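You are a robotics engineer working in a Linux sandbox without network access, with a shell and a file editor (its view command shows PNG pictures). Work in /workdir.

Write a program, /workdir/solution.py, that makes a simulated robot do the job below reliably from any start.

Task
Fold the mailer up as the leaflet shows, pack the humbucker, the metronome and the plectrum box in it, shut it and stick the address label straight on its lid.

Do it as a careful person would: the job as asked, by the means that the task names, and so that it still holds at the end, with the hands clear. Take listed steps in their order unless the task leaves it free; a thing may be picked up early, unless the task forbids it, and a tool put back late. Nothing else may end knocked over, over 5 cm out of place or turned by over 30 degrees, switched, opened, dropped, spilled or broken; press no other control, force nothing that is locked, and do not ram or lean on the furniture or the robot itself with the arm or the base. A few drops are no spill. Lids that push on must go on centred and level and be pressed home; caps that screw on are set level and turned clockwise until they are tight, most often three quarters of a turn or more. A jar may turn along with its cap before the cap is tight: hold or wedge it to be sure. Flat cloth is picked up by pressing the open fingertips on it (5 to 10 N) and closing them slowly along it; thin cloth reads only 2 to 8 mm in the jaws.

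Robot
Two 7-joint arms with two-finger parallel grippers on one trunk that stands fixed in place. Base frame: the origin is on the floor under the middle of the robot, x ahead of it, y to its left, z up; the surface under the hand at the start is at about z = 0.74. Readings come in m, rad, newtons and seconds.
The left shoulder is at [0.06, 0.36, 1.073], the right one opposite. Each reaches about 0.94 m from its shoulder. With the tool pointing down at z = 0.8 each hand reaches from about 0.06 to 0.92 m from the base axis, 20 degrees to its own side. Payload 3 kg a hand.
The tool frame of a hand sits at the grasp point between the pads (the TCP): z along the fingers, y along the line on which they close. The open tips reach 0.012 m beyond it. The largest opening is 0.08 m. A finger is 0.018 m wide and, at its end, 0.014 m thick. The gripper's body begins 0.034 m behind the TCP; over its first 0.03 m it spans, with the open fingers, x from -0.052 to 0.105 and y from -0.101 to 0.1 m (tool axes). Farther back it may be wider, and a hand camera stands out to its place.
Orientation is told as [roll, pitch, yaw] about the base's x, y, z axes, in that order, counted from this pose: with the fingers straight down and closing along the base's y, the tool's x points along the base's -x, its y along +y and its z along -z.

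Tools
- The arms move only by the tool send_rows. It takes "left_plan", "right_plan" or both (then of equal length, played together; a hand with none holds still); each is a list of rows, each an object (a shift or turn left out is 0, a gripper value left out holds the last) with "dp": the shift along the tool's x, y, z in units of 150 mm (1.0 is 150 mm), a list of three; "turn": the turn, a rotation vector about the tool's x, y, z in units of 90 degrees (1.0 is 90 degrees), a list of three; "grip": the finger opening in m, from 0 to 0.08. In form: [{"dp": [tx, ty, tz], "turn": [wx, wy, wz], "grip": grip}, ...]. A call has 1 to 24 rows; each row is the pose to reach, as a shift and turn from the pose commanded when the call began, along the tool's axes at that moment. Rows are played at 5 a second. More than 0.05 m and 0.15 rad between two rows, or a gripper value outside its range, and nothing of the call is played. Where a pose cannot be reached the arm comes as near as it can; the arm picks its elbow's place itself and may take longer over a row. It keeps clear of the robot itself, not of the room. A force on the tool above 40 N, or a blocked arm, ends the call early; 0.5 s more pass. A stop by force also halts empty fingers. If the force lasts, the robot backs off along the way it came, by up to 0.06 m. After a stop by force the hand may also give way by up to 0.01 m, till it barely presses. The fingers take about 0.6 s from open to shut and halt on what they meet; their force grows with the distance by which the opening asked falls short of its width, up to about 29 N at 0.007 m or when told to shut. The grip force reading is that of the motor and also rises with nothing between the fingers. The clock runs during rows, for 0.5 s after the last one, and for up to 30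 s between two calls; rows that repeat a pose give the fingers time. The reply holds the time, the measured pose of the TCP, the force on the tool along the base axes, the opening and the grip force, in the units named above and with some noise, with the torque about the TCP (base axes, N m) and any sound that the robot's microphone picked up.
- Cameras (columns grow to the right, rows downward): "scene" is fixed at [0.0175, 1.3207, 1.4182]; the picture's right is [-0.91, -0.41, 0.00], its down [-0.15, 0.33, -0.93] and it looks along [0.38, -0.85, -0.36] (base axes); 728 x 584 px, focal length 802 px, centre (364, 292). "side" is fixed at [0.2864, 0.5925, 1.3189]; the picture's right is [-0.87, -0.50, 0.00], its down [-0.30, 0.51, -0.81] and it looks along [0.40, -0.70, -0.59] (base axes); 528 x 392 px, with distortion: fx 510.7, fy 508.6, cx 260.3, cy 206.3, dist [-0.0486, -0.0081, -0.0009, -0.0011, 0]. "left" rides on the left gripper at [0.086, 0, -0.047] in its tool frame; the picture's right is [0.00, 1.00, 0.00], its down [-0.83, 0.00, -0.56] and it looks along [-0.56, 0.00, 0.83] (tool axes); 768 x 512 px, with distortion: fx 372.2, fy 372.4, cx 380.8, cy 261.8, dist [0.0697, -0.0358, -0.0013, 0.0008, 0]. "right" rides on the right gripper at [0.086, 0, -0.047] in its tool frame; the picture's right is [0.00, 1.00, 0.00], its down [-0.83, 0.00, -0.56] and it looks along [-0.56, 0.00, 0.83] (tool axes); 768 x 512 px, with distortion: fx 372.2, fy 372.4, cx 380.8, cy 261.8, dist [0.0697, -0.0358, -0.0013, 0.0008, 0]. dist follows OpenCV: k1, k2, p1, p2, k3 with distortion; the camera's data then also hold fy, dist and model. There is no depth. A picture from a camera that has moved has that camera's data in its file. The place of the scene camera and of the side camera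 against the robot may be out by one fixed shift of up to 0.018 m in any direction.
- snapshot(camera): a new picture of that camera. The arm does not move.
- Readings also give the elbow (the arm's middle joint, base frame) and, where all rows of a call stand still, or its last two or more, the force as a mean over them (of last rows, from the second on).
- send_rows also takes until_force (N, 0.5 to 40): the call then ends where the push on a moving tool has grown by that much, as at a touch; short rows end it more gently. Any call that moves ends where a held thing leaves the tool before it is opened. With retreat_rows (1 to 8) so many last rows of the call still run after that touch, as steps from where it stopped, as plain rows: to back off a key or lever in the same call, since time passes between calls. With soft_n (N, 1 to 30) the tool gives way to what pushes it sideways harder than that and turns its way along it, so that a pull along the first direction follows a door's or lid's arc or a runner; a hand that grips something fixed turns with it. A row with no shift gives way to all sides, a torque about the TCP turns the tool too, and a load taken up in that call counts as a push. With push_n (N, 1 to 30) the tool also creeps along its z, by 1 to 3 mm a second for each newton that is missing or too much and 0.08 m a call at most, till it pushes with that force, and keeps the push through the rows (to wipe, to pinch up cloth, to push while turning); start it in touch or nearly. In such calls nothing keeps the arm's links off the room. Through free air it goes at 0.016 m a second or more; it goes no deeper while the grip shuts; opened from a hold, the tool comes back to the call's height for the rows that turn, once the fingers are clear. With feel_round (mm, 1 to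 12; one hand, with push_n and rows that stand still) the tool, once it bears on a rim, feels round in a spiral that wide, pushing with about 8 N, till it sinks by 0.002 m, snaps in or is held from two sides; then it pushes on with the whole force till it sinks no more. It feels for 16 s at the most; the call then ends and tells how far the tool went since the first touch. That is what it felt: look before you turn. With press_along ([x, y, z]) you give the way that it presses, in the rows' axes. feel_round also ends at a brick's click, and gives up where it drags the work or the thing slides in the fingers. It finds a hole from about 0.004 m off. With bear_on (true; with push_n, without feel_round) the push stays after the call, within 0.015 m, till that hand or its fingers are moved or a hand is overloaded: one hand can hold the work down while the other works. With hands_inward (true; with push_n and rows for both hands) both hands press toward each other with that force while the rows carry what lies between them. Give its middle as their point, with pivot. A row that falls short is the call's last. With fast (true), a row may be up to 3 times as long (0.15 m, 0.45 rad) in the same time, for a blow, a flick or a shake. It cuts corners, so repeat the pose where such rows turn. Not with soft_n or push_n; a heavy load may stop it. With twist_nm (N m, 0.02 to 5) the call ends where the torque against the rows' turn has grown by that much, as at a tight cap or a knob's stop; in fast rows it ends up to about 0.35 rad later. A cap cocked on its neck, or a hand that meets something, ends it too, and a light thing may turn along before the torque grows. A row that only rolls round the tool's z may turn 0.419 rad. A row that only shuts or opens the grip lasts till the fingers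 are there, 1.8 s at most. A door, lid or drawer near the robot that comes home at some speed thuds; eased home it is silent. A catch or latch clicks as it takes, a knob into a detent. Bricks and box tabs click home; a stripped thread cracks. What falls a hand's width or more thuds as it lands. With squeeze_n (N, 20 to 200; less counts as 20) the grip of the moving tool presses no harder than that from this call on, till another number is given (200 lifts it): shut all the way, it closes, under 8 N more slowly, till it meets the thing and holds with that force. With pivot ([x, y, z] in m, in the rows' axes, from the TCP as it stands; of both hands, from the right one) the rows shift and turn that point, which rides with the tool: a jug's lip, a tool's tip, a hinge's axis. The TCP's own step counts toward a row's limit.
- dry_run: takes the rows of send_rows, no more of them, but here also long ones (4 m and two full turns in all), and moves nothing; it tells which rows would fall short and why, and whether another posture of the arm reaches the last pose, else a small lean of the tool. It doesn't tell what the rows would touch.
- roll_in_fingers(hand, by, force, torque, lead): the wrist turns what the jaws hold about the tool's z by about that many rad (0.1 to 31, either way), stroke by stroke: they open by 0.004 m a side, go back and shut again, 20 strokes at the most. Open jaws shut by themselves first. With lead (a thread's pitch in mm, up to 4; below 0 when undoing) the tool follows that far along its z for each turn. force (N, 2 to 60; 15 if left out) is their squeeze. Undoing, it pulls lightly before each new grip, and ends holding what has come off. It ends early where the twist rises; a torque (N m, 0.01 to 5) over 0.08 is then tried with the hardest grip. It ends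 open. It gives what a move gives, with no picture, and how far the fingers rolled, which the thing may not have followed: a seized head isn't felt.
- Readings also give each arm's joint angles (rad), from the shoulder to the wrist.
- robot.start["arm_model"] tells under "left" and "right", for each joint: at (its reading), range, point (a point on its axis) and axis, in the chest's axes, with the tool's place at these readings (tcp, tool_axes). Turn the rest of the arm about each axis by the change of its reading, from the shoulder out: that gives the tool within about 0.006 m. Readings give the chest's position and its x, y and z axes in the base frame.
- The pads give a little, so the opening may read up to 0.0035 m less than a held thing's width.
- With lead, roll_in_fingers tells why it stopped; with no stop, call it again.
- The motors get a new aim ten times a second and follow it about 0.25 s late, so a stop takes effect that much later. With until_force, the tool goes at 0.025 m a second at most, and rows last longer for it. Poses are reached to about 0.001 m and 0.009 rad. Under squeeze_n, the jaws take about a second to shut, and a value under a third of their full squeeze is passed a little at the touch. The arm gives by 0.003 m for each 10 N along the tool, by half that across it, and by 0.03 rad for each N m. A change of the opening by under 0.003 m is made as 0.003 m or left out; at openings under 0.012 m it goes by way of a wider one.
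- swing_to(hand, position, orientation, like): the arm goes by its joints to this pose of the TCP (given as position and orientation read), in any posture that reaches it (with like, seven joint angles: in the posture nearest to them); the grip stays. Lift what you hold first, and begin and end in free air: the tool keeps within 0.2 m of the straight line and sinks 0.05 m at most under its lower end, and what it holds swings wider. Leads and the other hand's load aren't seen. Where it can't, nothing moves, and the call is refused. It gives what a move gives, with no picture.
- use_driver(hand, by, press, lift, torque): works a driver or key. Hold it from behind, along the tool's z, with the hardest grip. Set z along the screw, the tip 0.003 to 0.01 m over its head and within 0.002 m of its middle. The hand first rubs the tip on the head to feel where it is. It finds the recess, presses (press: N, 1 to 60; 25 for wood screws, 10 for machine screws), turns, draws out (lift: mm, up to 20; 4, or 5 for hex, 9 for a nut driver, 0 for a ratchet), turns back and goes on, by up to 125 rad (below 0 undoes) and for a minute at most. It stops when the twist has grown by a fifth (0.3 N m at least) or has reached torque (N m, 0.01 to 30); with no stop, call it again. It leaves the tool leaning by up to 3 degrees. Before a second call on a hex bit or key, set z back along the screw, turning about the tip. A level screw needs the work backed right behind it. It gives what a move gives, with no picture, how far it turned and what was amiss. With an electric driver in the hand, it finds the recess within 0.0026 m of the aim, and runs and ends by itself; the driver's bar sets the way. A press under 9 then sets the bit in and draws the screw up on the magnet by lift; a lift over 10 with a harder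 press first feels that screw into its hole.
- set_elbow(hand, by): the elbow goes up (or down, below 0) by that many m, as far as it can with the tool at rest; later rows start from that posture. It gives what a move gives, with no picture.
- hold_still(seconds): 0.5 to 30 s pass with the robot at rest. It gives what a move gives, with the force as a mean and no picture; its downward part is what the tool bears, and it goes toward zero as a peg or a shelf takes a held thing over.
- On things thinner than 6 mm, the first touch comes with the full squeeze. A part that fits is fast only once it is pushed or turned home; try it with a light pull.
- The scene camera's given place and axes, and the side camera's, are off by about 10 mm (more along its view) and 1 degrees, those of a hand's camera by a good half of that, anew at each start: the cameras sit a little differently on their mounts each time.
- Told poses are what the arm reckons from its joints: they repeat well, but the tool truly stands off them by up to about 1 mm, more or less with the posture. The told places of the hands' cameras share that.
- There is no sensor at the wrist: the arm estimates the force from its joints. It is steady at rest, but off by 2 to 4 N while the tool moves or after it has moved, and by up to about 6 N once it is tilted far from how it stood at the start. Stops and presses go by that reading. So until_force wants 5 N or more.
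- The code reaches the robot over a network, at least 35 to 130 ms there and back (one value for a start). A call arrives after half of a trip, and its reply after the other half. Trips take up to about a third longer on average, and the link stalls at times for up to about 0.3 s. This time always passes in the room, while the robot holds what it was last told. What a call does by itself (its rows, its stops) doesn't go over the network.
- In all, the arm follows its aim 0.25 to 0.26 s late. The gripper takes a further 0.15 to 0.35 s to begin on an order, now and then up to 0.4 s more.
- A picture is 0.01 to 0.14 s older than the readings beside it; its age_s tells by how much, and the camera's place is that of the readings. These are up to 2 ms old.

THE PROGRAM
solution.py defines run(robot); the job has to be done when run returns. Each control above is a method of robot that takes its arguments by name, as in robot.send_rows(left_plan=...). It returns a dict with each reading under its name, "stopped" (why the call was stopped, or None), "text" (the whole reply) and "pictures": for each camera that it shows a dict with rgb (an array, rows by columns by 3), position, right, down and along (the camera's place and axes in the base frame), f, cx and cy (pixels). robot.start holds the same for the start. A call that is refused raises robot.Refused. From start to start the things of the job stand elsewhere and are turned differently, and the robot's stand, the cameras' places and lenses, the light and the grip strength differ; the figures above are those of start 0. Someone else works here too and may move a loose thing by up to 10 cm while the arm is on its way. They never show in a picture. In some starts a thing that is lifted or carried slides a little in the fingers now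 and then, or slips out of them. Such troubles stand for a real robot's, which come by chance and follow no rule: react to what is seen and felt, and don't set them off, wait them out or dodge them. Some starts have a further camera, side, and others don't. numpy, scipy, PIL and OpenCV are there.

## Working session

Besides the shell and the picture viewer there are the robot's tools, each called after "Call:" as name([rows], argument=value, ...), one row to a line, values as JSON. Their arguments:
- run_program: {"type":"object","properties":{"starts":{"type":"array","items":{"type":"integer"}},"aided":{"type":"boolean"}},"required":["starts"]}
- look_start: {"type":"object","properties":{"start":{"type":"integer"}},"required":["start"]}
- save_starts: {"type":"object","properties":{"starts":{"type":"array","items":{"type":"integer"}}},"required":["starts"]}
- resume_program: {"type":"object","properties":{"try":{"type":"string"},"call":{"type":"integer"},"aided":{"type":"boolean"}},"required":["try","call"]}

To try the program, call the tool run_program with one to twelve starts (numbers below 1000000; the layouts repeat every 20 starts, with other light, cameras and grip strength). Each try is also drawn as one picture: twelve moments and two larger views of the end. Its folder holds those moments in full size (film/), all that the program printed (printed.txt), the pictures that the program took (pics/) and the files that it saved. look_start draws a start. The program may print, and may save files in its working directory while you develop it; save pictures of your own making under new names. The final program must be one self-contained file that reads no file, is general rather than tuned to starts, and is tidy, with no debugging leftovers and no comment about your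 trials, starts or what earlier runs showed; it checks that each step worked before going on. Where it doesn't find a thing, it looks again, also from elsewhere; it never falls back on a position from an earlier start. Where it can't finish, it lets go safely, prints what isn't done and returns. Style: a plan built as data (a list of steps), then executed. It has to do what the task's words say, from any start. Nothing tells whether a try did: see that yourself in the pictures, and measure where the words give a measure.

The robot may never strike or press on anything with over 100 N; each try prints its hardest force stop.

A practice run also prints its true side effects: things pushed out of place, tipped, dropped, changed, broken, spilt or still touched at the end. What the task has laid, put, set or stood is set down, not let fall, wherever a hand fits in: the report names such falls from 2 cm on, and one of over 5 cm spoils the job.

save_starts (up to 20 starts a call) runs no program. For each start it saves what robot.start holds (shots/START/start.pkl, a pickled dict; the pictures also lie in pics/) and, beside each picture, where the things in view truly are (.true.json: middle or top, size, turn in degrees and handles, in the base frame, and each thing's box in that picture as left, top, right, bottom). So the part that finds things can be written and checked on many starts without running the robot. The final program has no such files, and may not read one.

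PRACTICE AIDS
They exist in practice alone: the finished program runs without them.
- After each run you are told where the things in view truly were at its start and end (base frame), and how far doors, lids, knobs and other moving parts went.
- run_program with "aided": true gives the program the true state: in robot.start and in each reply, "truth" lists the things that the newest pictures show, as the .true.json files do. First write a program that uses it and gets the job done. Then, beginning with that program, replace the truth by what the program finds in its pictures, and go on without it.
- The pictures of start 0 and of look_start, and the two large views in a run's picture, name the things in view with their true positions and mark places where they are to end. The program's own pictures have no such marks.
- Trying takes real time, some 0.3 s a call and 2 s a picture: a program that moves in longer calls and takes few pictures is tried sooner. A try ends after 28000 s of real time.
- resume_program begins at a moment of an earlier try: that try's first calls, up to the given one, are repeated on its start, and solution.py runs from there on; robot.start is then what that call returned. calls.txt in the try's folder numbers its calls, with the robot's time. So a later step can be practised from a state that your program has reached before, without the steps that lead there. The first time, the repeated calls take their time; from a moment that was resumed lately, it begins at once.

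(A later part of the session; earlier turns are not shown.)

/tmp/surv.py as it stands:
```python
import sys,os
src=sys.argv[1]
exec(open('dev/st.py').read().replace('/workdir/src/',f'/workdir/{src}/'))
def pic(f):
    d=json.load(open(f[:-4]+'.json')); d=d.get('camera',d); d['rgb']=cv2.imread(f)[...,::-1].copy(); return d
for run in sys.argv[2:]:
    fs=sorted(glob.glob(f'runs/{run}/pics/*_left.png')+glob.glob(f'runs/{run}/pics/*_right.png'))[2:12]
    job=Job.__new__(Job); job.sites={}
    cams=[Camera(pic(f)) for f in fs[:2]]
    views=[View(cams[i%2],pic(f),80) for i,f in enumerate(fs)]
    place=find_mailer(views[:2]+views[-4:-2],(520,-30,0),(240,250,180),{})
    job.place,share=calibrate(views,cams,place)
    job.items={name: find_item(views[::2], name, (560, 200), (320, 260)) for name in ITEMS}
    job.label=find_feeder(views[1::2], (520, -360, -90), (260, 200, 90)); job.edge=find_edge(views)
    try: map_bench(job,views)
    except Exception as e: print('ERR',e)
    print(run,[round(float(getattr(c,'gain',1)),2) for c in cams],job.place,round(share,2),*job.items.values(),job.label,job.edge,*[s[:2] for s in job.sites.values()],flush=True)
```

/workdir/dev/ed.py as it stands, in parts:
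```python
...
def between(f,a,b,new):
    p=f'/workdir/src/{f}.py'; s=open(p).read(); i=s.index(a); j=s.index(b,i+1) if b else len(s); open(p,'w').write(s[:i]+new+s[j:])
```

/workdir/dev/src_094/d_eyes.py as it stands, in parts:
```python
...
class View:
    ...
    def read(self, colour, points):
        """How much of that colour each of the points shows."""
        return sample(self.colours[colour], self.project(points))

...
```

```bash
cd /workdir; python - <<'EOF'
exec(open('dev/ed.py').read())
between('d_eyes','        colours = {"table": table','        clear = self.without_fingers','''        colours = {"table": table, "card": card, "ground": table | card, "thing": grey | red,
                   "silver": grey & (level > 0.8) & ~green, "dark": grey & (level < 0.9)}
        for name, mask in (("mailer", mailer), ("red", red), ("green", green), ("white", white)):
            colours[name], colours["not " + name] = mask, ~mask
''')
EOF
./build.sh; rm -r dev/src_094; cp -r src dev/src_094; sed -n 30,50p src/d_eyes.py; python /tmp/surv.py src 093_start266 093_start260; timeout 60 python /tmp/stress.py dim 091_start234; python -c "import solution; print(len(solution.PLAN))"
```

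```text
        self.rgb = cv2.GaussianBlur(picture["rgb"].astype(np.float32), (0, 0), 0.8)
        hue, flush, level = warmth(picture["rgb"])
        hue, flush = camera.gain * (hue - camera.hue), camera.gain * (flush - camera.flush)
        level = level / np.median(level[(hue < 0.2) & (level > 45)].tolist() or 100)
        overexposed, washed_out = self.rgb[..., 0] > 250, self.rgb[..., 2] > 250     # a full channel falsifies the hue
        table, red = (hue < 0.2) & (level > 0.36) & (level < 1.55) & ~overexposed, flush > 0.75
        card = (hue > np.where(overexposed, 0.62, 0.7)) & ~red & ~washed_out
        grey = ~(table | card | red)
        green = grey & (level > 0.7) & (flush - 0.55 * hue < -0.05) & ~washed_out & (~overexposed | (hue - flush > 0.18))
        green = cv2.dilate(cv2.erode(np.uint8(green), np.ones((3, 3), np.uint8)), np.ones((21, 21), np.uint8)) > 0
        white = grey & ((level > 1.3) | overexposed)
        mailer = card | morph(card, cv2.MORPH_DILATE, 13) & morph(table, cv2.MORPH_DILATE, 13) & ~table & (level < 0.7)
        colours = {"table": table, "card": card, "ground": table | card, "thing": grey | red,
                   "silver": grey & (level > 0.8) & ~green, "dark": grey & (level < 0.9)}
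        for name, mask in (("mailer", mailer), ("red", red), ("green", green), ("white", white)):
            colours[name], colours["not " + name] = mask, ~mask
        clear = self.without_fingers(opening)
        self.colours = {name: (mask & clear).astype(np.float32) for name, mask in colours.items()}
        self.colours["seen"] = clear.astype(np.float32)

    def without_fingers(self, opening):
093_start266 [1.07, 1.1] [570.1  75.9  58. ] 0.82 [419.7 393.4  69.8] [506.6 339.1 -38.6] [609.9 374.6 -78.9] [ 483.5 -410.1  -61.5] 349.0 [424.  40.] [510.  10.] [510. 120.] [510.  60.]
093_start260 [1.04, 1.07] [603.9 -67.6 -30.6] 0.8 [671.7 275.6  -2.7] [528.8 203.6 -66.9] [818.  192.6 -54.3] [ 627.2 -327.4 -106.6] 449.5 [524.5  40. ] [520.  10.] [520. 120.] [520.  60.]
091_start234 base 8 s ['299:metronome', '335:humbucker', '385:humbucker', '385:metronome']
   091_start234 dim []
20
```

Call:
run_program(starts=[266,281,283,291,292,294,295,297,299,280,284,287], aided=false)

```text
start 266: the program ran to its end; ended at 1259 s after 684 calls; force stops 0; side effects: none; picture: runs/095_start266/film.png
truly, at the start (base frame, m): mailer middle [0.57, 0.076, 0.741], turned 58.0 degrees; humbucker middle [0.42, 0.393, 0.75], turned -110.0 degrees; mailer inside top [0.567, 0.078, 0.743], turned 58.0 degrees; metronome middle [0.507, 0.339, 0.749], turned -128.0 degrees; plectrum box middle [0.61, 0.375, 0.749], turned 12.0 degrees; address label middle [0.483, -0.409, 0.816], turned -61.0 degrees; mailer left front ear middle [0.573, -0.064, 0.741], turned to -0.0 degrees (shut 90.0, open 0.0); power lead middle [0.475, 0.472, 0.742]; mailer right lid wing middle [0.495, 0.248, 0.741], turned to 0.0 degrees (shut 90.0, open 0.0); mailer left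 wall top middle [0.488, -0.055, 0.741], turned to -0.0 degrees (shut 90.0, open 0.0); mailer left outer wall middle [0.504, -0.03, 0.741], turned to -0.0 degrees (shut 90.0, open 0.0); mailer left inner wall middle [0.473, -0.08, 0.741], turned to 0.0 degrees (shut 90.0, open 0.0); power plug middle [0.587, 0.451, 0.745], turned 90.0 degrees; mailer tuck flap middle [0.378, 0.196, 0.741], turned to -0.0 degrees (shut 90.0, open 0.0); mailer front wall middle [0.636, 0.035, 0.741], turned to 0.0 degrees (shut 90.0, open 0.0); mailer right back ear middle [0.568, 0.216, 0.741], turned to 0.0 degrees (shut 90.0, open 0.0)
truly, at the end (base frame, m): mailer middle [0.515, 0.06, 0.741], turned -92.0 degrees; humbucker middle [0.518, 0.103, 0.753], turned -2.0 degrees; mailer inside top [0.519, 0.06, 0.743], turned -92.0 degrees; metronome middle [0.539, 0.03, 0.752], turned -92.0 degrees; plectrum box middle [0.499, 0.03, 0.752], turned 89.0 degrees; address label middle [0.511, 0.041, 0.794], turned -91.0 degrees; mailer left wall top middle [0.518, 0.155, 0.794], turned to 94.2 degrees (shut 90.0, open 0.0); mailer right wall top middle [0.513, -0.036, 0.794], turned to 91.0 degrees (shut 90.0, open 0.0); mailer left outer wall middle [0.518, 0.158, 0.768], turned to 89.5 degrees (shut 90.0, open 0.0); mailer left lid wing middle [0.518, 0.145, 0.773], turned to 95.8 degrees (shut 90.0, open 0.0); mailer right outer wall middle [0.513, -0.039, 0.768], turned to 89.5 degrees (shut 90.0, open 0.0); mailer left inner wall middle [0.518, 0.151, 0.768], turned to 85.0 degrees (shut 90.0, open 0.0); mailer left front ear middle [0.488, 0.155, 0.767], turned to 89.4 degrees (shut 90.0, open 0.0); mailer right lid wing middle [0.514, -0.026, 0.773], turned to 94.5 degrees (shut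 90.0, open 0.0); mailer right inner wall middle [0.513, -0.032, 0.769], turned to 88.3 degrees (shut 90.0, open 0.0); mailer left back ear middle [0.546, 0.154, 0.766], turned to 89.4 degrees (shut 90.0, open 0.0)
truly, parts that move: mailer left front ear turns from 90 (shut) to 0 (open) degrees: -0 at the start, -0 to 153.8 on the way, 89.4 at the end; mailer right lid wing turns from 90 (shut) to 0 (open) degrees: 0 at the start, 0 to 159.8 on the way, 94.5 at the end; mailer left wall top turns from 90 (shut) to 0 (open) degrees: -0 at the start, -0.4 to 95.7 on the way, 94.2 at the end; mailer left outer wall turns from 90 (shut) to 0 (open) degrees: -0 at the start, -0.3 to 90.6 on the way, 89.5 at the end; mailer left inner wall turns from 90 (shut) to 0 (open) degrees: 0 at the start, -0.3 to 111.2 on the way, 85 at the end; mailer tuck flap turns from 90 (shut) to 0 (open) degrees: -0 at the start, -0.9 to 114.7 on the way, 88 at the end; mailer front wall turns from 90 (shut) to 0 (open) degrees: 0 at the start, -2.3 to 134 on the way, 89.3 at the end; mailer right back ear turns from 90 (shut) to 0 (open) degrees: 0 at the start, -1 to 145.1 on the way, 89.4 at the end
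The mailer is packed, shut and labelled.

start 281: the program ran to its end; ended at 1221 s after 691 calls; force stops 0; side effects: none; picture: runs/095_start281/film.png
truly, at the start (base frame, m): mailer middle [0.521, -0.017, 0.741], turned -91.0 degrees; humbucker middle [0.586, 0.334, 0.75], turned 125.0 degrees; mailer inside top [0.525, -0.018, 0.743], turned -91.0 degrees; metronome middle [0.635, 0.218, 0.749], turned 26.0 degrees; plectrum box middle [0.737, 0.343, 0.749], turned 141.0 degrees; address label middle [0.647, -0.33, 0.816], turned -109.0 degrees; mailer left inner wall middle [0.526, 0.166, 0.741], turned to 0.0 degrees (shut 90.0, open 0.0); mailer right outer wall middle [0.518, -0.142, 0.741], turned to -0.0 degrees (shut 90.0, open 0.0); mailer right wall top middle [0.517, -0.172, 0.741], turned to 0.0 degrees (shut 90.0, open 0.0); mailer left wall top middle [0.525, 0.137, 0.741], turned to 0.0 degrees (shut 90.0, open 0.0); mailer right back ear middle [0.595, -0.137, 0.741], turned to 0.0 degrees (shut 90.0, open 0.0); mailer right inner wall middle [0.516, -0.201, 0.741], turned to 0.0 degrees (shut 90.0, open 0.0); mailer right front ear middle [0.441, -0.133, 0.741], turned to -0.0 degrees (shut 90.0, open 0.0); mailer left outer wall middle [0.524, 0.108, 0.741], turned to -0.0 degrees (shut 90.0, open 0.0); mailer back wall middle [0.599, -0.019, 0.741], turned to -0.0 degrees (shut 90.0, open 0.0); mailer left front ear middle [0.447, 0.102, 0.741], turned to -0.0 degrees (shut 90.0, open 0.0)
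truly, at the end (base frame, m): mailer middle [0.524, 0.06, 0.741], turned -92.0 degrees; humbucker middle [0.527, 0.102, 0.753], turned 178.0 degrees; mailer inside top [0.528, 0.06, 0.743], turned -92.0 degrees; metronome middle [0.547, 0.03, 0.752], turned 88.0 degrees; plectrum box middle [0.507, 0.033, 0.752], turned 88.0 degrees; address label middle [0.523, 0.044, 0.794], turned -92.0 degrees; mailer right wall top middle [0.521, -0.035, 0.795], turned to 82.6 degrees (shut 90.0, open 0.0); mailer left wall top middle [0.527, 0.155, 0.794], turned to 94.6 degrees (shut 90.0, open 0.0); mailer right outer wall middle [0.521, -0.038, 0.768], turned to 89.5 degrees (shut 90.0, open 0.0); mailer left outer wall middle [0.527, 0.159, 0.768], turned to 89.5 degrees (shut 90.0, open 0.0); mailer right lid wing middle [0.522, -0.025, 0.773], turned to 95.3 degrees (shut 90.0, open 0.0); mailer right inner wall middle [0.521, -0.031, 0.77], turned to 96.6 degrees (shut 90.0, open 0.0); mailer left lid wing middle [0.528, 0.146, 0.773], turned to 94.6 degrees (shut 90.0, open 0.0); mailer right front ear middle [0.491, -0.034, 0.767], turned to 89.4 degrees (shut 90.0, open 0.0); mailer left inner wall middle [0.527, 0.152, 0.768], turned to 84.6 degrees (shut 90.0, open 0.0); mailer left front ear middle [0.498, 0.156, 0.767], turned to 89.4 degrees (shut 90.0, open 0.0)
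truly, parts that move: mailer left inner wall turns from 90 (shut) to 0 (open) degrees: 0 at the start, -0.3 to 110.3 on the way, 84.6 at the end; mailer right outer wall turns from 90 (shut) to 0 (open) degrees: -0 at the start, -0 to 90.5 on the way, 89.5 at the end; mailer right wall top turns from 90 (shut) to 0 (open) degrees: 0 at the start, 0 to 99.4 on the way, 82.6 at the end; mailer left wall top turns from 90 (shut) to 0 (open) degrees: 0 at the start, -0.4 to 95.7 on the way, 94.6 at the end; mailer right back ear turns from 90 (shut) to 0 (open) degrees: 0 at the start, -1 to 147.6 on the way, 89.4 at the end; mailer right inner wall turns from 90 (shut) to 0 (open) degrees: 0 at the start, 0 to 104.1 on the way, 96.6 at the end; mailer right front ear turns from 90 (shut) to 0 (open) degrees: -0 at the start, -0.2 to 153.8 on the way, 89.4 at the end; mailer left outer wall turns from 90 (shut) to 0 (open) degrees: -0 at the start, -0.1 to 90.6 on the way, 89.5 at the end
The mailer is packed, shut and labelled.

start 283: the program ran to its end; ended at 1236 s after 705 calls; force stops 0; side effects: none; picture: runs/095_start283/film.png
truly, at the start (base frame, m): mailer middle [0.458, -0.035, 0.741], turned -88.0 degrees; humbucker middle [0.415, 0.229, 0.75], turned -148.0 degrees; mailer inside top [0.462, -0.035, 0.743], turned -88.0 degrees; metronome middle [0.59, 0.279, 0.749], turned -172.0 degrees; plectrum box middle [0.541, 0.181, 0.749], turned 37.0 degrees; address label middle [0.454, -0.343, 0.816], turned -96.0 degrees; mailer right lid wing middle [0.617, -0.136, 0.741], turned to 0.0 degrees (shut 90.0, open 0.0); mailer left inner wall middle [0.451, 0.148, 0.741], turned to 0.0 degrees (shut 90.0, open 0.0); mailer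 right back ear middle [0.538, -0.15, 0.741], turned to 0.0 degrees (shut 90.0, open 0.0); mailer left wall top middle [0.452, 0.119, 0.741], turned to -0.0 degrees (shut 90.0, open 0.0); label feeder middle [0.506, -0.349, 0.777], turned -96.0 degrees; mailer left back ear middle [0.53, 0.084, 0.741], turned to 0.0 degrees (shut 90.0, open 0.0); mailer lid middle [0.612, -0.03, 0.741], turned to -0.0 degrees (shut 90.0, open 0.0); mailer left outer wall middle [0.453, 0.089, 0.741], turned to -0.0 degrees (shut 90.0, open 0.0); mailer right wall top middle [0.463, -0.19, 0.741], turned to -0.0 degrees (shut 90.0, open 0.0); mailer right outer wall middle [0.462, -0.16, 0.741], turned to -0.0 degrees (shut 90.0, open 0.0)
truly, at the end (base frame, m): mailer middle [0.516, 0.056, 0.741], turned -91.0 degrees; humbucker middle [0.519, 0.103, 0.753], turned 178.0 degrees; mailer inside top [0.52, 0.056, 0.743], turned -91.0 degrees; metronome middle [0.538, 0.027, 0.752], turned -91.0 degrees; plectrum box middle [0.499, 0.027, 0.752], turned 89.0 degrees; address label middle [0.513, 0.041, 0.794], turned -90.0 degrees; mailer left wall top middle [0.517, 0.151, 0.794], turned to 94.1 degrees (shut 90.0, open 0.0); mailer right wall top middle [0.514, -0.039, 0.795], turned to 90.0 degrees (shut 90.0, open 0.0); mailer left outer wall middle [0.517, 0.155, 0.768], turned to 89.5 degrees (shut 90.0, open 0.0); mailer right outer wall middle [0.514, -0.042, 0.768], turned to 89.5 degrees (shut 90.0, open 0.0); mailer left lid wing middle [0.517, 0.141, 0.773], turned to 95.2 degrees (shut 90.0, open 0.0); mailer right lid wing middle [0.515, -0.029, 0.773], turned to 94.3 degrees (shut 90.0, open 0.0); mailer right inner wall middle [0.515, -0.035, 0.769], turned to 89.2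 degrees (shut 90.0, open 0.0); mailer left inner wall middle [0.517, 0.148, 0.768], turned to 85.1 degrees (shut 90.0, open 0.0); mailer left front ear middle [0.487, 0.152, 0.767], turned to 89.4 degrees (shut 90.0, open 0.0); mailer right front ear middle [0.485, -0.039, 0.767], turned to 89.4 degrees (shut 90.0, open 0.0)
truly, parts that move: mailer right lid wing turns from 90 (shut) to 0 (open) degrees: 0 at the start, 0 to 163 on the way, 94.3 at the end; mailer left inner wall turns from 90 (shut) to 0 (open) degrees: 0 at the start, -0.3 to 112.3 on the way, 85.1 at the end; mailer right back ear turns from 90 (shut) to 0 (open) degrees: 0 at the start, -1 to 147.6 on the way, 89.4 at the end; mailer left wall top turns from 90 (shut) to 0 (open) degrees: -0 at the start, -0.4 to 95.2 on the way, 94.1 at the end; mailer left back ear turns from 90 (shut) to 0 (open) degrees: 0 at the start, -4.6 to 138.6 on the way, 89.4 at the end; mailer lid turns from 90 (shut) to 0 (open) degrees: -0 at the start, -0.1 to 91.5 on the way, 91.5 at the end; mailer left outer wall turns from 90 (shut) to 0 (open) degrees: -0 at the start, -0.2 to 90.5 on the way, 89.5 at the end; mailer right wall top turns from 90 (shut) to 0 (open) degrees: -0 at the start, -0 to 99.2 on the way, 90 at the end
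The mailer is packed, shut and labelled.

start 291: the program ran to its end; ended at 1246 s after 695 calls; force stops 0; side effects: none; picture: runs/095_start291/film.png
truly, at the start (base frame, m): mailer middle [0.375, 0.01, 0.741], turned -116.0 degrees; humbucker middle [0.59, 0.361, 0.75], turned 70.0 degrees; mailer inside top [0.378, 0.008, 0.743], turned -116.0 degrees; metronome middle [0.535, 0.266, 0.749], turned -12.0 degrees; plectrum box middle [0.439, 0.265, 0.749], turned -18.0 degrees; address label middle [0.543, -0.342, 0.816], turned -123.0 degrees; leaflet middle [0.792, -0.112, 0.873], turned -90.0 degrees; power plug middle [0.487, 0.451, 0.745], turned 90.0 degrees; power plug middle [0.487, 0.493, 0.745], turned 90.0 degrees; patch plug middle [0.494, 0.537, 0.746], turned 90.0 degrees; power lead middle [0.375, 0.472, 0.742]; label feeder middle [0.587, -0.371, 0.777], turned -123.0 degrees; mailer left inner wall middle [0.454, 0.176, 0.741], turned to 0.0 degrees (shut 90.0, open 0.0); mailer tuck flap middle [0.58, -0.088, 0.741], turned to -0.0 degrees (shut 90.0, open 0.0); patch plug middle [0.494, 0.579, 0.746], turned 90.0 degrees; mailer left wall top middle [0.442, 0.15, 0.741], turned to -0.0 degrees (shut 90.0, open 0.0)
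truly, at the end (base frame, m): mailer middle [0.503, 0.061, 0.741], turned -91.0 degrees; humbucker middle [0.505, 0.103, 0.753], turned -2.0 degrees; mailer inside top [0.507, 0.061, 0.743], turned -91.0 degrees; metronome middle [0.526, 0.033, 0.752], turned 89.0 degrees; plectrum box middle [0.486, 0.033, 0.752], turned 88.0 degrees; address label middle [0.503, 0.042, 0.794], turned -91.0 degrees; mailer left wall top middle [0.505, 0.156, 0.794], turned to 94.5 degrees (shut 90.0, open 0.0); mailer right wall top middle [0.501, -0.034, 0.794], turned to 93.1 degrees (shut 90.0, open 0.0); mailer left outer wall middle [0.505, 0.16, 0.768], turned to 89.5 degrees (shut 90.0, open 0.0); mailer left lid wing middle [0.506, 0.146, 0.773], turned to 94.8 degrees (shut 90.0, open 0.0); mailer right outer wall middle [0.501, -0.037, 0.768], turned to 89.5 degrees (shut 90.0, open 0.0); mailer left inner wall middle [0.505, 0.152, 0.768], turned to 84.8 degrees (shut 90.0, open 0.0); mailer left front ear middle [0.476, 0.157, 0.767], turned to 89.4 degrees (shut 90.0, open 0.0); mailer right lid wing middle [0.502, -0.024, 0.773], turned to 95.3 degrees (shut 90.0, open 0.0); mailer right inner wall middle [0.501, -0.03, 0.768], turned to 86.1 degrees (shut 90.0, open 0.0); mailer left back ear middle [0.534, 0.156, 0.766], turned to 89.4 degrees (shut 90.0, open 0.0)
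truly, parts that move: mailer left inner wall turns from 90 (shut) to 0 (open) degrees: 0 at the start, 0 to 109.9 on the way, 84.8 at the end; mailer tuck flap turns from 90 (shut) to 0 (open) degrees: -0 at the start, -1.1 to 116.5 on the way, 88 at the end; mailer left wall top turns from 90 (shut) to 0 (open) degrees: -0 at the start, -0.3 to 95.4 on the way, 94.5 at the end; mailer left outer wall turns from 90 (shut) to 0 (open) degrees: -0 at the start, -0.1 to 90.6 on the way, 89.5 at the end; mailer left front ear turns from 90 (shut) to 0 (open) degrees: -0 at the start, -1.3 to 150 on the way, 89.4 at the end; mailer left back ear turns from 90 (shut) to 0 (open) degrees: 0 at the start, -4.8 to 140.3 on the way, 89.4 at the end; mailer right lid wing turns from 90 (shut) to 0 (open) degrees: 0 at the start, 0 to 161.6 on the way, 95.3 at the end; mailer lid turns from 90 (shut) to 0 (open) degrees: -0 at the start, -0.1 to 91.5 on the way, 91.5 at the end
The mailer is packed, shut and labelled.

start 292: the program ran to its end; ended at 1205 s after 642 calls; force stops 0; side effects: none; picture: runs/095_start292/film.png
truly, at the start (base frame, m): mailer middle [0.44, -0.079, 0.741], turned -95.0 degrees; humbucker middle [0.542, 0.253, 0.75], turned -136.0 degrees; mailer inside top [0.444, -0.079, 0.743], turned -95.0 degrees; metronome middle [0.426, 0.338, 0.749], turned -162.0 degrees; plectrum box middle [0.648, 0.252, 0.749], turned 49.0 degrees; address label middle [0.587, -0.417, 0.816], turned -60.0 degrees; mailer right lid wing middle [0.586, -0.197, 0.741], turned to 0.0 degrees (shut 90.0, open 0.0); mailer right back ear middle [0.507, -0.202, 0.741], turned to 0.0 degrees (shut 90.0, open 0.0); label feeder middle [0.633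, -0.391, 0.777], turned -60.0 degrees; mailer lid middle [0.594, -0.092, 0.741], turned to -0.0 degrees (shut 90.0, open 0.0); power plug middle [0.587, 0.401, 0.745], turned 90.0 degrees; mailer back wall middle [0.518, -0.085, 0.741], turned to -0.0 degrees (shut 90.0, open 0.0); mailer tuck flap middle [0.667, -0.098, 0.741], turned to -0.0 degrees (shut 90.0, open 0.0); mailer right outer wall middle [0.43, -0.204, 0.741], turned to -0.0 degrees (shut 90.0, open 0.0); mailer right wall top middle [0.428, -0.233, 0.741], turned to 0.0 degrees (shut 90.0, open 0.0); mailer right inner wall middle [0.425, -0.262, 0.741], turned to 0.0 degrees (shut 90.0, open 0.0)
truly, at the end (base frame, m): mailer middle [0.518, 0.058, 0.741], turned -91.0 degrees; humbucker middle [0.522, 0.1, 0.753], turned 179.0 degrees; mailer inside top [0.522, 0.058, 0.743], turned -91.0 degrees; metronome middle [0.541, 0.029, 0.752], turned -92.0 degrees; plectrum box middle [0.502, 0.03, 0.752], turned 88.0 degrees; address label middle [0.516, 0.042, 0.794], turned -90.0 degrees; mailer right wall top middle [0.516, -0.037, 0.795], turned to 83.9 degrees (shut 90.0, open 0.0); mailer left wall top middle [0.521, 0.153, 0.794], turned to 94.6 degrees (shut 90.0, open 0.0); mailer right outer wall middle [0.516, -0.041, 0.768], turned to 89.5 degrees (shut 90.0, open 0.0); mailer left outer wall middle [0.521, 0.156, 0.768], turned to 89.5 degrees (shut 90.0, open 0.0); mailer left lid wing middle [0.521, 0.144, 0.773], turned to 93.6 degrees (shut 90.0, open 0.0); mailer right lid wing middle [0.517, -0.028, 0.773], turned to 94.9 degrees (shut 90.0, open 0.0); mailer right inner wall middle [0.516, -0.034, 0.77], turned to 95.3 degrees (shut 90.0, open 0.0); mailer left inner wall middle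 [0.52, 0.149, 0.768], turned to 84.6 degrees (shut 90.0, open 0.0); mailer left front ear middle [0.491, 0.154, 0.767], turned to 89.4 degrees (shut 90.0, open 0.0); mailer right front ear middle [0.486, -0.037, 0.767], turned to 89.4 degrees (shut 90.0, open 0.0)
truly, parts that move: mailer right lid wing turns from 90 (shut) to 0 (open) degrees: 0 at the start, 0 to 160.4 on the way, 94.9 at the end; mailer right back ear turns from 90 (shut) to 0 (open) degrees: 0 at the start, -1 to 146 on the way, 89.4 at the end; mailer lid turns from 90 (shut) to 0 (open) degrees: -0 at the start, -0.5 to 91.5 on the way, 91.5 at the end; mailer back wall turns from 90 (shut) to 0 (open) degrees: -0 at the start, -1.2 to 91.4 on the way, 91.2 at the end; mailer tuck flap turns from 90 (shut) to 0 (open) degrees: -0 at the start, -1.5 to 118.7 on the way, 88 at the end; mailer right outer wall turns from 90 (shut) to 0 (open) degrees: -0 at the start, -0 to 90.5 on the way, 89.5 at the end; mailer right wall top turns from 90 (shut) to 0 (open) degrees: 0 at the start, 0 to 99.4 on the way, 83.9 at the end; mailer right inner wall turns from 90 (shut) to 0 (open) degrees: 0 at the start, 0 to 99.5 on the way, 95.3 at the end
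The mailer is packed, shut and labelled.

start 294: the program ran to its end; ended at 1157 s after 637 calls; force stops 0; side effects: none; picture: runs/095_start294/film.png
truly, at the start (base frame, m): mailer middle [0.583, -0.029, 0.741], turned -86.0 degrees; humbucker middle [0.738, 0.331, 0.75], turned 18.0 degrees; mailer inside top [0.587, -0.029, 0.743], turned -86.0 degrees; metronome middle [0.613, 0.271, 0.749], turned -46.0 degrees; plectrum box middle [0.704, 0.207, 0.749], turned 161.0 degrees; address label middle [0.591, -0.385, 0.816], turned -107.0 degrees; mailer right front ear middle [0.515, -0.151, 0.741], turned to -0.0 degrees (shut 90.0, open 0.0); mailer right wall top middle [0.593, -0.184, 0.741], turned to -0.0 degrees (shut 90.0, open 0.0); mailer right inner wall middle [0.595, -0.213, 0.741], turned to 0.0 degrees (shut 90.0, open 0.0); mailer right outer wall middle [0.591, -0.154, 0.741], turned to -0.0 degrees (shut 90.0, open 0.0); mailer left inner wall middle [0.572, 0.154, 0.741], turned to 0.0 degrees (shut 90.0, open 0.0); mailer front wall middle [0.506, -0.034, 0.741], turned to 0.0 degrees (shut 90.0, open 0.0); mailer left wall top middle [0.573, 0.125, 0.741], turned to -0.0 degrees (shut 90.0, open 0.0); mailer left outer wall middle [0.575, 0.095, 0.741], turned to -0.0 degrees (shut 90.0, open 0.0); mailer right back ear middle [0.667, -0.141, 0.741], turned to 0.0 degrees (shut 90.0, open 0.0); label feeder middle [0.641, -0.4, 0.777], turned -107.0 degrees
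truly, at the end (base frame, m): mailer middle [0.522, 0.06, 0.741], turned -91.0 degrees; humbucker middle [0.525, 0.102, 0.753], turned -1.0 degrees; mailer inside top [0.526, 0.06, 0.743], turned -91.0 degrees; metronome middle [0.547, 0.031, 0.752], turned -91.0 degrees; plectrum box middle [0.507, 0.031, 0.752], turned -91.0 degrees; address label middle [0.522, 0.045, 0.794], turned -91.0 degrees; mailer right wall top middle [0.521, -0.036, 0.795], turned to 90.2 degrees (shut 90.0, open 0.0); mailer left wall top middle [0.524, 0.155, 0.794], turned to 94.6 degrees (shut 90.0, open 0.0); mailer right outer wall middle [0.521, -0.039, 0.768], turned to 89.5 degrees (shut 90.0, open 0.0); mailer left outer wall middle [0.524, 0.158, 0.768], turned to 89.5 degrees (shut 90.0, open 0.0); mailer right lid wing middle [0.522, -0.025, 0.773], turned to 95.7 degrees (shut 90.0, open 0.0); mailer left lid wing middle [0.524, 0.145, 0.773], turned to 96.2 degrees (shut 90.0, open 0.0); mailer right inner wall middle [0.521, -0.032, 0.769], turned to 89.0 degrees (shut 90.0, open 0.0); mailer left inner wall middle [0.524, 0.151, 0.768], turned to 84.6 degrees (shut 90.0, open 0.0); mailer right front ear middle [0.492, -0.035, 0.767], turned to 89.4 degrees (shut 90.0, open 0.0); mailer left front ear middle [0.494, 0.155, 0.767], turned to 89.4 degrees (shut 90.0, open 0.0)
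truly, parts that move: mailer right front ear turns from 90 (shut) to 0 (open) degrees: -0 at the start, -0.1 to 153.9 on the way, 89.4 at the end; mailer right wall top turns from 90 (shut) to 0 (open) degrees: -0 at the start, -0 to 99.4 on the way, 90.2 at the end; mailer right inner wall turns from 90 (shut) to 0 (open) degrees: 0 at the start, 0 to 109.8 on the way, 89 at the end; mailer right outer wall turns from 90 (shut) to 0 (open) degrees: -0 at the start, -0 to 90.5 on the way, 89.5 at the end; mailer left inner wall turns from 90 (shut) to 0 (open) degrees: 0 at the start, -0.3 to 109.6 on the way, 84.6 at the end; mailer front wall turns from 90 (shut) to 0 (open) degrees: 0 at the start, -2.1 to 134.4 on the way, 89.3 at the end; mailer left wall top turns from 90 (shut) to 0 (open) degrees: -0 at the start, -0.4 to 95.7 on the way, 94.6 at the end; mailer left outer wall turns from 90 (shut) to 0 (open) degrees: -0 at the start, -0.1 to 90.6 on the way, 89.5 at the end
The mailer is packed, shut and labelled.

start 295: the program ran to its end; ended at 1428 s after 798 calls; force stops 0; side effects: none; picture: runs/095_start295/film.png
truly, at the start (base frame, m): mailer middle [0.452, -0.063, 0.741], turned 152.0 degrees; humbucker middle [0.451, 0.24, 0.75], turned 61.0 degrees; mailer inside top [0.45, -0.067, 0.743], turned 152.0 degrees; metronome middle [0.569, 0.291, 0.749], turned -45.0 degrees; plectrum box middle [0.353, 0.323, 0.749], turned 44.0 degrees; address label middle [0.421, -0.349, 0.816], turned -103.0 degrees; leaflet middle [0.776, -0.106, 0.873], turned -101.0 degrees; mailer left inner wall middle [0.614, -0.15, 0.741], turned to 0.0 degrees (shut 90.0, open 0.0); mailer left wall top middle [0.588, -0.136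, 0.741], turned to -0.0 degrees (shut 90.0, open 0.0); mailer left back ear middle [0.519, -0.186, 0.741], turned to 0.0 degrees (shut 90.0, open 0.0); mailer left outer wall middle [0.562, -0.122, 0.741], turned to -0.0 degrees (shut 90.0, open 0.0); label feeder middle [0.473, -0.36, 0.777], turned -103.0 degrees; mailer left lid wing middle [0.473, -0.25, 0.741], turned to 0.0 degrees (shut 90.0, open 0.0); mailer left front ear middle [0.591, -0.051, 0.741], turned to -0.0 degrees (shut 90.0, open 0.0); power plug middle [0.487, 0.451, 0.745], turned 90.0 degrees; power plug middle [0.487, 0.493, 0.745], turned 90.0 degrees
truly, at the end (base frame, m): mailer middle [0.479, 0.063, 0.741], turned -90.0 degrees; humbucker middle [0.481, 0.109, 0.753], turned 178.0 degrees; mailer inside top [0.483, 0.063, 0.743], turned -90.0 degrees; metronome middle [0.504, 0.037, 0.752], turned -90.0 degrees; plectrum box middle [0.464, 0.035, 0.752], turned 89.0 degrees; address label middle [0.478, 0.048, 0.794], turned -91.0 degrees; mailer right wall top middle [0.478, -0.032, 0.795], turned to 83.4 degrees (shut 90.0, open 0.0); mailer left wall top middle [0.48, 0.158, 0.794], turned to 94.5 degrees (shut 90.0, open 0.0); mailer right outer wall middle [0.478, -0.036, 0.768], turned to 89.5 degrees (shut 90.0, open 0.0); mailer right lid wing middle [0.479, -0.023, 0.773], turned to 93.7 degrees (shut 90.0, open 0.0); mailer right inner wall middle [0.478, -0.029, 0.77], turned to 95.7 degrees (shut 90.0, open 0.0); mailer left outer wall middle [0.48, 0.161, 0.768], turned to 89.5 degrees (shut 90.0, open 0.0); mailer left lid wing middle [0.48, 0.148, 0.773], turned to 94.1 degrees (shut 90.0, open 0.0); mailer right front ear middle [0.449, -0.032, 0.767], turned to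 89.4 degrees (shut 90.0, open 0.0); mailer right back ear middle [0.507, -0.033, 0.766], turned to 89.4 degrees (shut 90.0, open 0.0); mailer left inner wall middle [0.479, 0.154, 0.768], turned to 84.7 degrees (shut 90.0, open 0.0)
truly, parts that move: mailer left inner wall turns from 90 (shut) to 0 (open) degrees: 0 at the start, -0.3 to 108.2 on the way, 84.7 at the end; mailer left wall top turns from 90 (shut) to 0 (open) degrees: -0 at the start, -0.4 to 95.3 on the way, 94.5 at the end; mailer left back ear turns from 90 (shut) to 0 (open) degrees: 0 at the start, -5.4 to 137.6 on the way, 89.4 at the end; mailer left outer wall turns from 90 (shut) to 0 (open) degrees: -0 at the start, -0 to 90.6 on the way, 89.5 at the end; mailer left lid wing turns from 90 (shut) to 0 (open) degrees: 0 at the start, -1.1 to 159.6 on the way, 94.1 at the end; mailer left front ear turns from 90 (shut) to 0 (open) degrees: -0 at the start, -2.8 to 153.9 on the way, 89.4 at the end; mailer right front ear turns from 90 (shut) to 0 (open) degrees: -0 at the start, -0.9 to 149.9 on the way, 89.4 at the end; mailer back wall turns from 90 (shut) to 0 (open) degrees: -0 at the start, -1.5 to 91.4 on the way, 91.2 at the end
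Trouble while trying to pack the plectrum box: the plectrum box was not set down in the box
The mailer is packed, shut and labelled.

start 297: the program ran to its end; ended at 1254 s after 686 calls; force stops 0; side effects: none; picture: runs/095_start297/film.png
truly, at the start (base frame, m): mailer middle [0.646, -0.034, 0.741], turned 134.0 degrees; humbucker middle [0.68, 0.312, 0.75], turned 30.0 degrees; mailer inside top [0.644, -0.037, 0.743], turned 134.0 degrees; metronome middle [0.712, 0.18, 0.749], turned -88.0 degrees; plectrum box middle [0.616, 0.187, 0.749], turned -34.0 degrees; address label middle [0.607, -0.364, 0.816], turned -114.0 degrees; mailer tuck flap middle [0.484, -0.193, 0.741], turned to -0.0 degrees (shut 90.0, open 0.0); mailer lid middle [0.536, -0.142, 0.741], turned to -0.0 degrees (shut 90.0, open 0.0); mailer right inner wall middle [0.518, 0.097, 0.741], turned to 0.0 degrees (shut 90.0, open 0.0); mailer left lid wing middle [0.61, -0.219, 0.741], turned to 0.0 degrees (shut 90.0, open 0.0); mailer right lid wing middle [0.461, -0.067, 0.741], turned to 0.0 degrees (shut 90.0, open 0.0); mailer right wall top middle [0.538, 0.076, 0.741], turned to 0.0 degrees (shut 90.0, open 0.0); mailer right front ear middle [0.619, 0.103, 0.741], turned to -0.0 degrees (shut 90.0, open 0.0); mailer back wall middle [0.591, -0.089, 0.741], turned to -0.0 degrees (shut 90.0, open 0.0); mailer right outer wall middle [0.559, 0.055, 0.741], turned to -0.0 degrees (shut 90.0, open 0.0); label feeder middle [0.655, -0.386, 0.777], turned -114.0 degrees
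truly, at the end (base frame, m): mailer middle [0.526, 0.058, 0.741], turned -91.0 degrees; humbucker middle [0.528, 0.101, 0.753], turned -1.0 degrees; mailer inside top [0.53, 0.058, 0.743], turned -91.0 degrees; metronome middle [0.548, 0.031, 0.752], turned -91.0 degrees; plectrum box middle [0.508, 0.03, 0.752], turned -91.0 degrees; address label middle [0.524, 0.04, 0.794], turned -90.0 degrees; mailer right wall top middle [0.524, -0.038, 0.795], turned to 81.6 degrees (shut 90.0, open 0.0); mailer left wall top middle [0.527, 0.153, 0.794], turned to 94.7 degrees (shut 90.0, open 0.0); mailer right outer wall middle [0.524, -0.041, 0.768], turned to 89.5 degrees (shut 90.0, open 0.0); mailer left outer wall middle [0.527, 0.156, 0.768], turned to 89.5 degrees (shut 90.0, open 0.0); mailer right lid wing middle [0.525, -0.028, 0.773], turned to 94.8 degrees (shut 90.0, open 0.0); mailer right inner wall middle [0.524, -0.034, 0.77], turned to 97.6 degrees (shut 90.0, open 0.0); mailer left lid wing middle [0.528, 0.143, 0.773], turned to 94.9 degrees (shut 90.0, open 0.0); mailer left inner wall middle [0.527, 0.149, 0.768], turned to 84.5 degrees (shut 90.0, open 0.0); mailer left front ear middle [0.498, 0.153, 0.767], turned to 89.4 degrees (shut 90.0, open 0.0); mailer right front ear middle [0.495, -0.037, 0.767], turned to 89.4 degrees (shut 90.0, open 0.0)
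truly, parts that move: mailer tuck flap turns from 90 (shut) to 0 (open) degrees: -0 at the start, -0.4 to 125.8 on the way, 88 at the end; mailer lid turns from 90 (shut) to 0 (open) degrees: -0 at the start, -0.8 to 91.5 on the way, 91.5 at the end; mailer right inner wall turns from 90 (shut) to 0 (open) degrees: 0 at the start, 0 to 105.2 on the way, 97.6 at the end; mailer left lid wing turns from 90 (shut) to 0 (open) degrees: 0 at the start, 0 to 160.5 on the way, 94.9 at the end; mailer right lid wing turns from 90 (shut) to 0 (open) degrees: 0 at the start, 0 to 160.3 on the way, 94.8 at the end; mailer right wall top turns from 90 (shut) to 0 (open) degrees: 0 at the start, 0 to 99.4 on the way, 81.6 at the end; mailer right front ear turns from 90 (shut) to 0 (open) degrees: -0 at the start, -0.7 to 152.8 on the way, 89.4 at the end; mailer back wall turns from 90 (shut) to 0 (open) degrees: -0 at the start, -1.5 to 91.4 on the way, 91.1 at the end
The mailer is packed, shut and labelled.

start 299: the program ran to its end; ended at 1225 s after 674 calls; force stops 0; side effects: none; picture: runs/095_start299/film.png
truly, at the start (base frame, m): mailer middle [0.393, -0.012, 0.741], turned -85.0 degrees; humbucker middle [0.394, 0.328, 0.75], turned 148.0 degrees; mailer inside top [0.397, -0.012, 0.743], turned -85.0 degrees; metronome middle [0.555, 0.19, 0.749], turned 11.0 degrees; plectrum box middle [0.558, 0.279, 0.749], turned -140.0 degrees; address label middle [0.371, -0.397, 0.816], turned -79.0 degrees; mailer right lid wing middle [0.556, -0.106, 0.741], turned to 0.0 degrees (shut 90.0, open 0.0); mailer right back ear middle [0.479, -0.123, 0.741], turned to 0.0 degrees (shut 90.0, open 0.0); power plug middle [0.487, 0.451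, 0.745], turned 90.0 degrees; power plug middle [0.487, 0.493, 0.745], turned 90.0 degrees; mailer lid middle [0.547, 0.0, 0.741], turned to -0.0 degrees (shut 90.0, open 0.0); mailer right wall top middle [0.405, -0.167, 0.741], turned to -0.0 degrees (shut 90.0, open 0.0); mailer right outer wall middle [0.403, -0.137, 0.741], turned to -0.0 degrees (shut 90.0, open 0.0); mailer right inner wall middle [0.408, -0.196, 0.741], turned to 0.0 degrees (shut 90.0, open 0.0); mailer back wall middle [0.471, -0.006, 0.741], turned to -0.0 degrees (shut 90.0, open 0.0); mailer tuck flap middle [0.62, 0.006, 0.741], turned to -0.0 degrees (shut 90.0, open 0.0)
truly, at the end (base frame, m): mailer middle [0.49, 0.06, 0.741], turned -89.0 degrees; humbucker middle [0.492, 0.105, 0.753], turned 179.0 degrees; mailer inside top [0.494, 0.06, 0.743], turned -89.0 degrees; metronome middle [0.512, 0.033, 0.752], turned 91.0 degrees; plectrum box middle [0.473, 0.031, 0.752], turned -90.0 degrees; address label middle [0.488, 0.041, 0.794], turned -90.0 degrees; mailer left wall top middle [0.489, 0.155, 0.794], turned to 94.4 degrees (shut 90.0, open 0.0); mailer right wall top middle [0.491, -0.036, 0.794], turned to 90.7 degrees (shut 90.0, open 0.0); mailer left outer wall middle [0.488, 0.158, 0.768], turned to 89.5 degrees (shut 90.0, open 0.0); mailer left lid wing middle [0.489, 0.145, 0.773], turned to 93.9 degrees (shut 90.0, open 0.0); mailer right outer wall middle [0.491, -0.039, 0.768], turned to 89.5 degrees (shut 90.0, open 0.0); mailer left inner wall middle [0.489, 0.151, 0.768], turned to 84.8 degrees (shut 90.0, open 0.0); mailer right lid wing middle [0.491, -0.026, 0.773], turned to 94.5 degrees (shut 90.0, open 0.0); mailer left front ear middle [0.459, 0.154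, 0.767], turned to 89.4 degrees (shut 90.0, open 0.0); mailer right inner wall middle [0.491, -0.032, 0.769], turned to 88.5 degrees (shut 90.0, open 0.0); mailer left back ear middle [0.517, 0.155, 0.766], turned to 89.4 degrees (shut 90.0, open 0.0)
truly, parts that move: mailer right lid wing turns from 90 (shut) to 0 (open) degrees: 0 at the start, 0 to 160.8 on the way, 94.5 at the end; mailer right back ear turns from 90 (shut) to 0 (open) degrees: 0 at the start, -1 to 148.4 on the way, 89.4 at the end; mailer lid turns from 90 (shut) to 0 (open) degrees: -0 at the start, -0 to 91.5 on the way, 91.5 at the end; mailer right wall top turns from 90 (shut) to 0 (open) degrees: -0 at the start, -0 to 99.4 on the way, 90.7 at the end; mailer right outer wall turns from 90 (shut) to 0 (open) degrees: -0 at the start, -0 to 90.5 on the way, 89.5 at the end; mailer right inner wall turns from 90 (shut) to 0 (open) degrees: 0 at the start, 0 to 109.1 on the way, 88.5 at the end; mailer back wall turns from 90 (shut) to 0 (open) degrees: -0 at the start, -0 to 91.5 on the way, 91.1 at the end; mailer tuck flap turns from 90 (shut) to 0 (open) degrees: -0 at the start, -1.3 to 117.2 on the way, 88 at the end
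The mailer is packed, shut and labelled.

start 280: the program did not end by itself; ended at 46 s after 41 calls; force stops 0; side effects: none; picture: runs/095_start280/film.png
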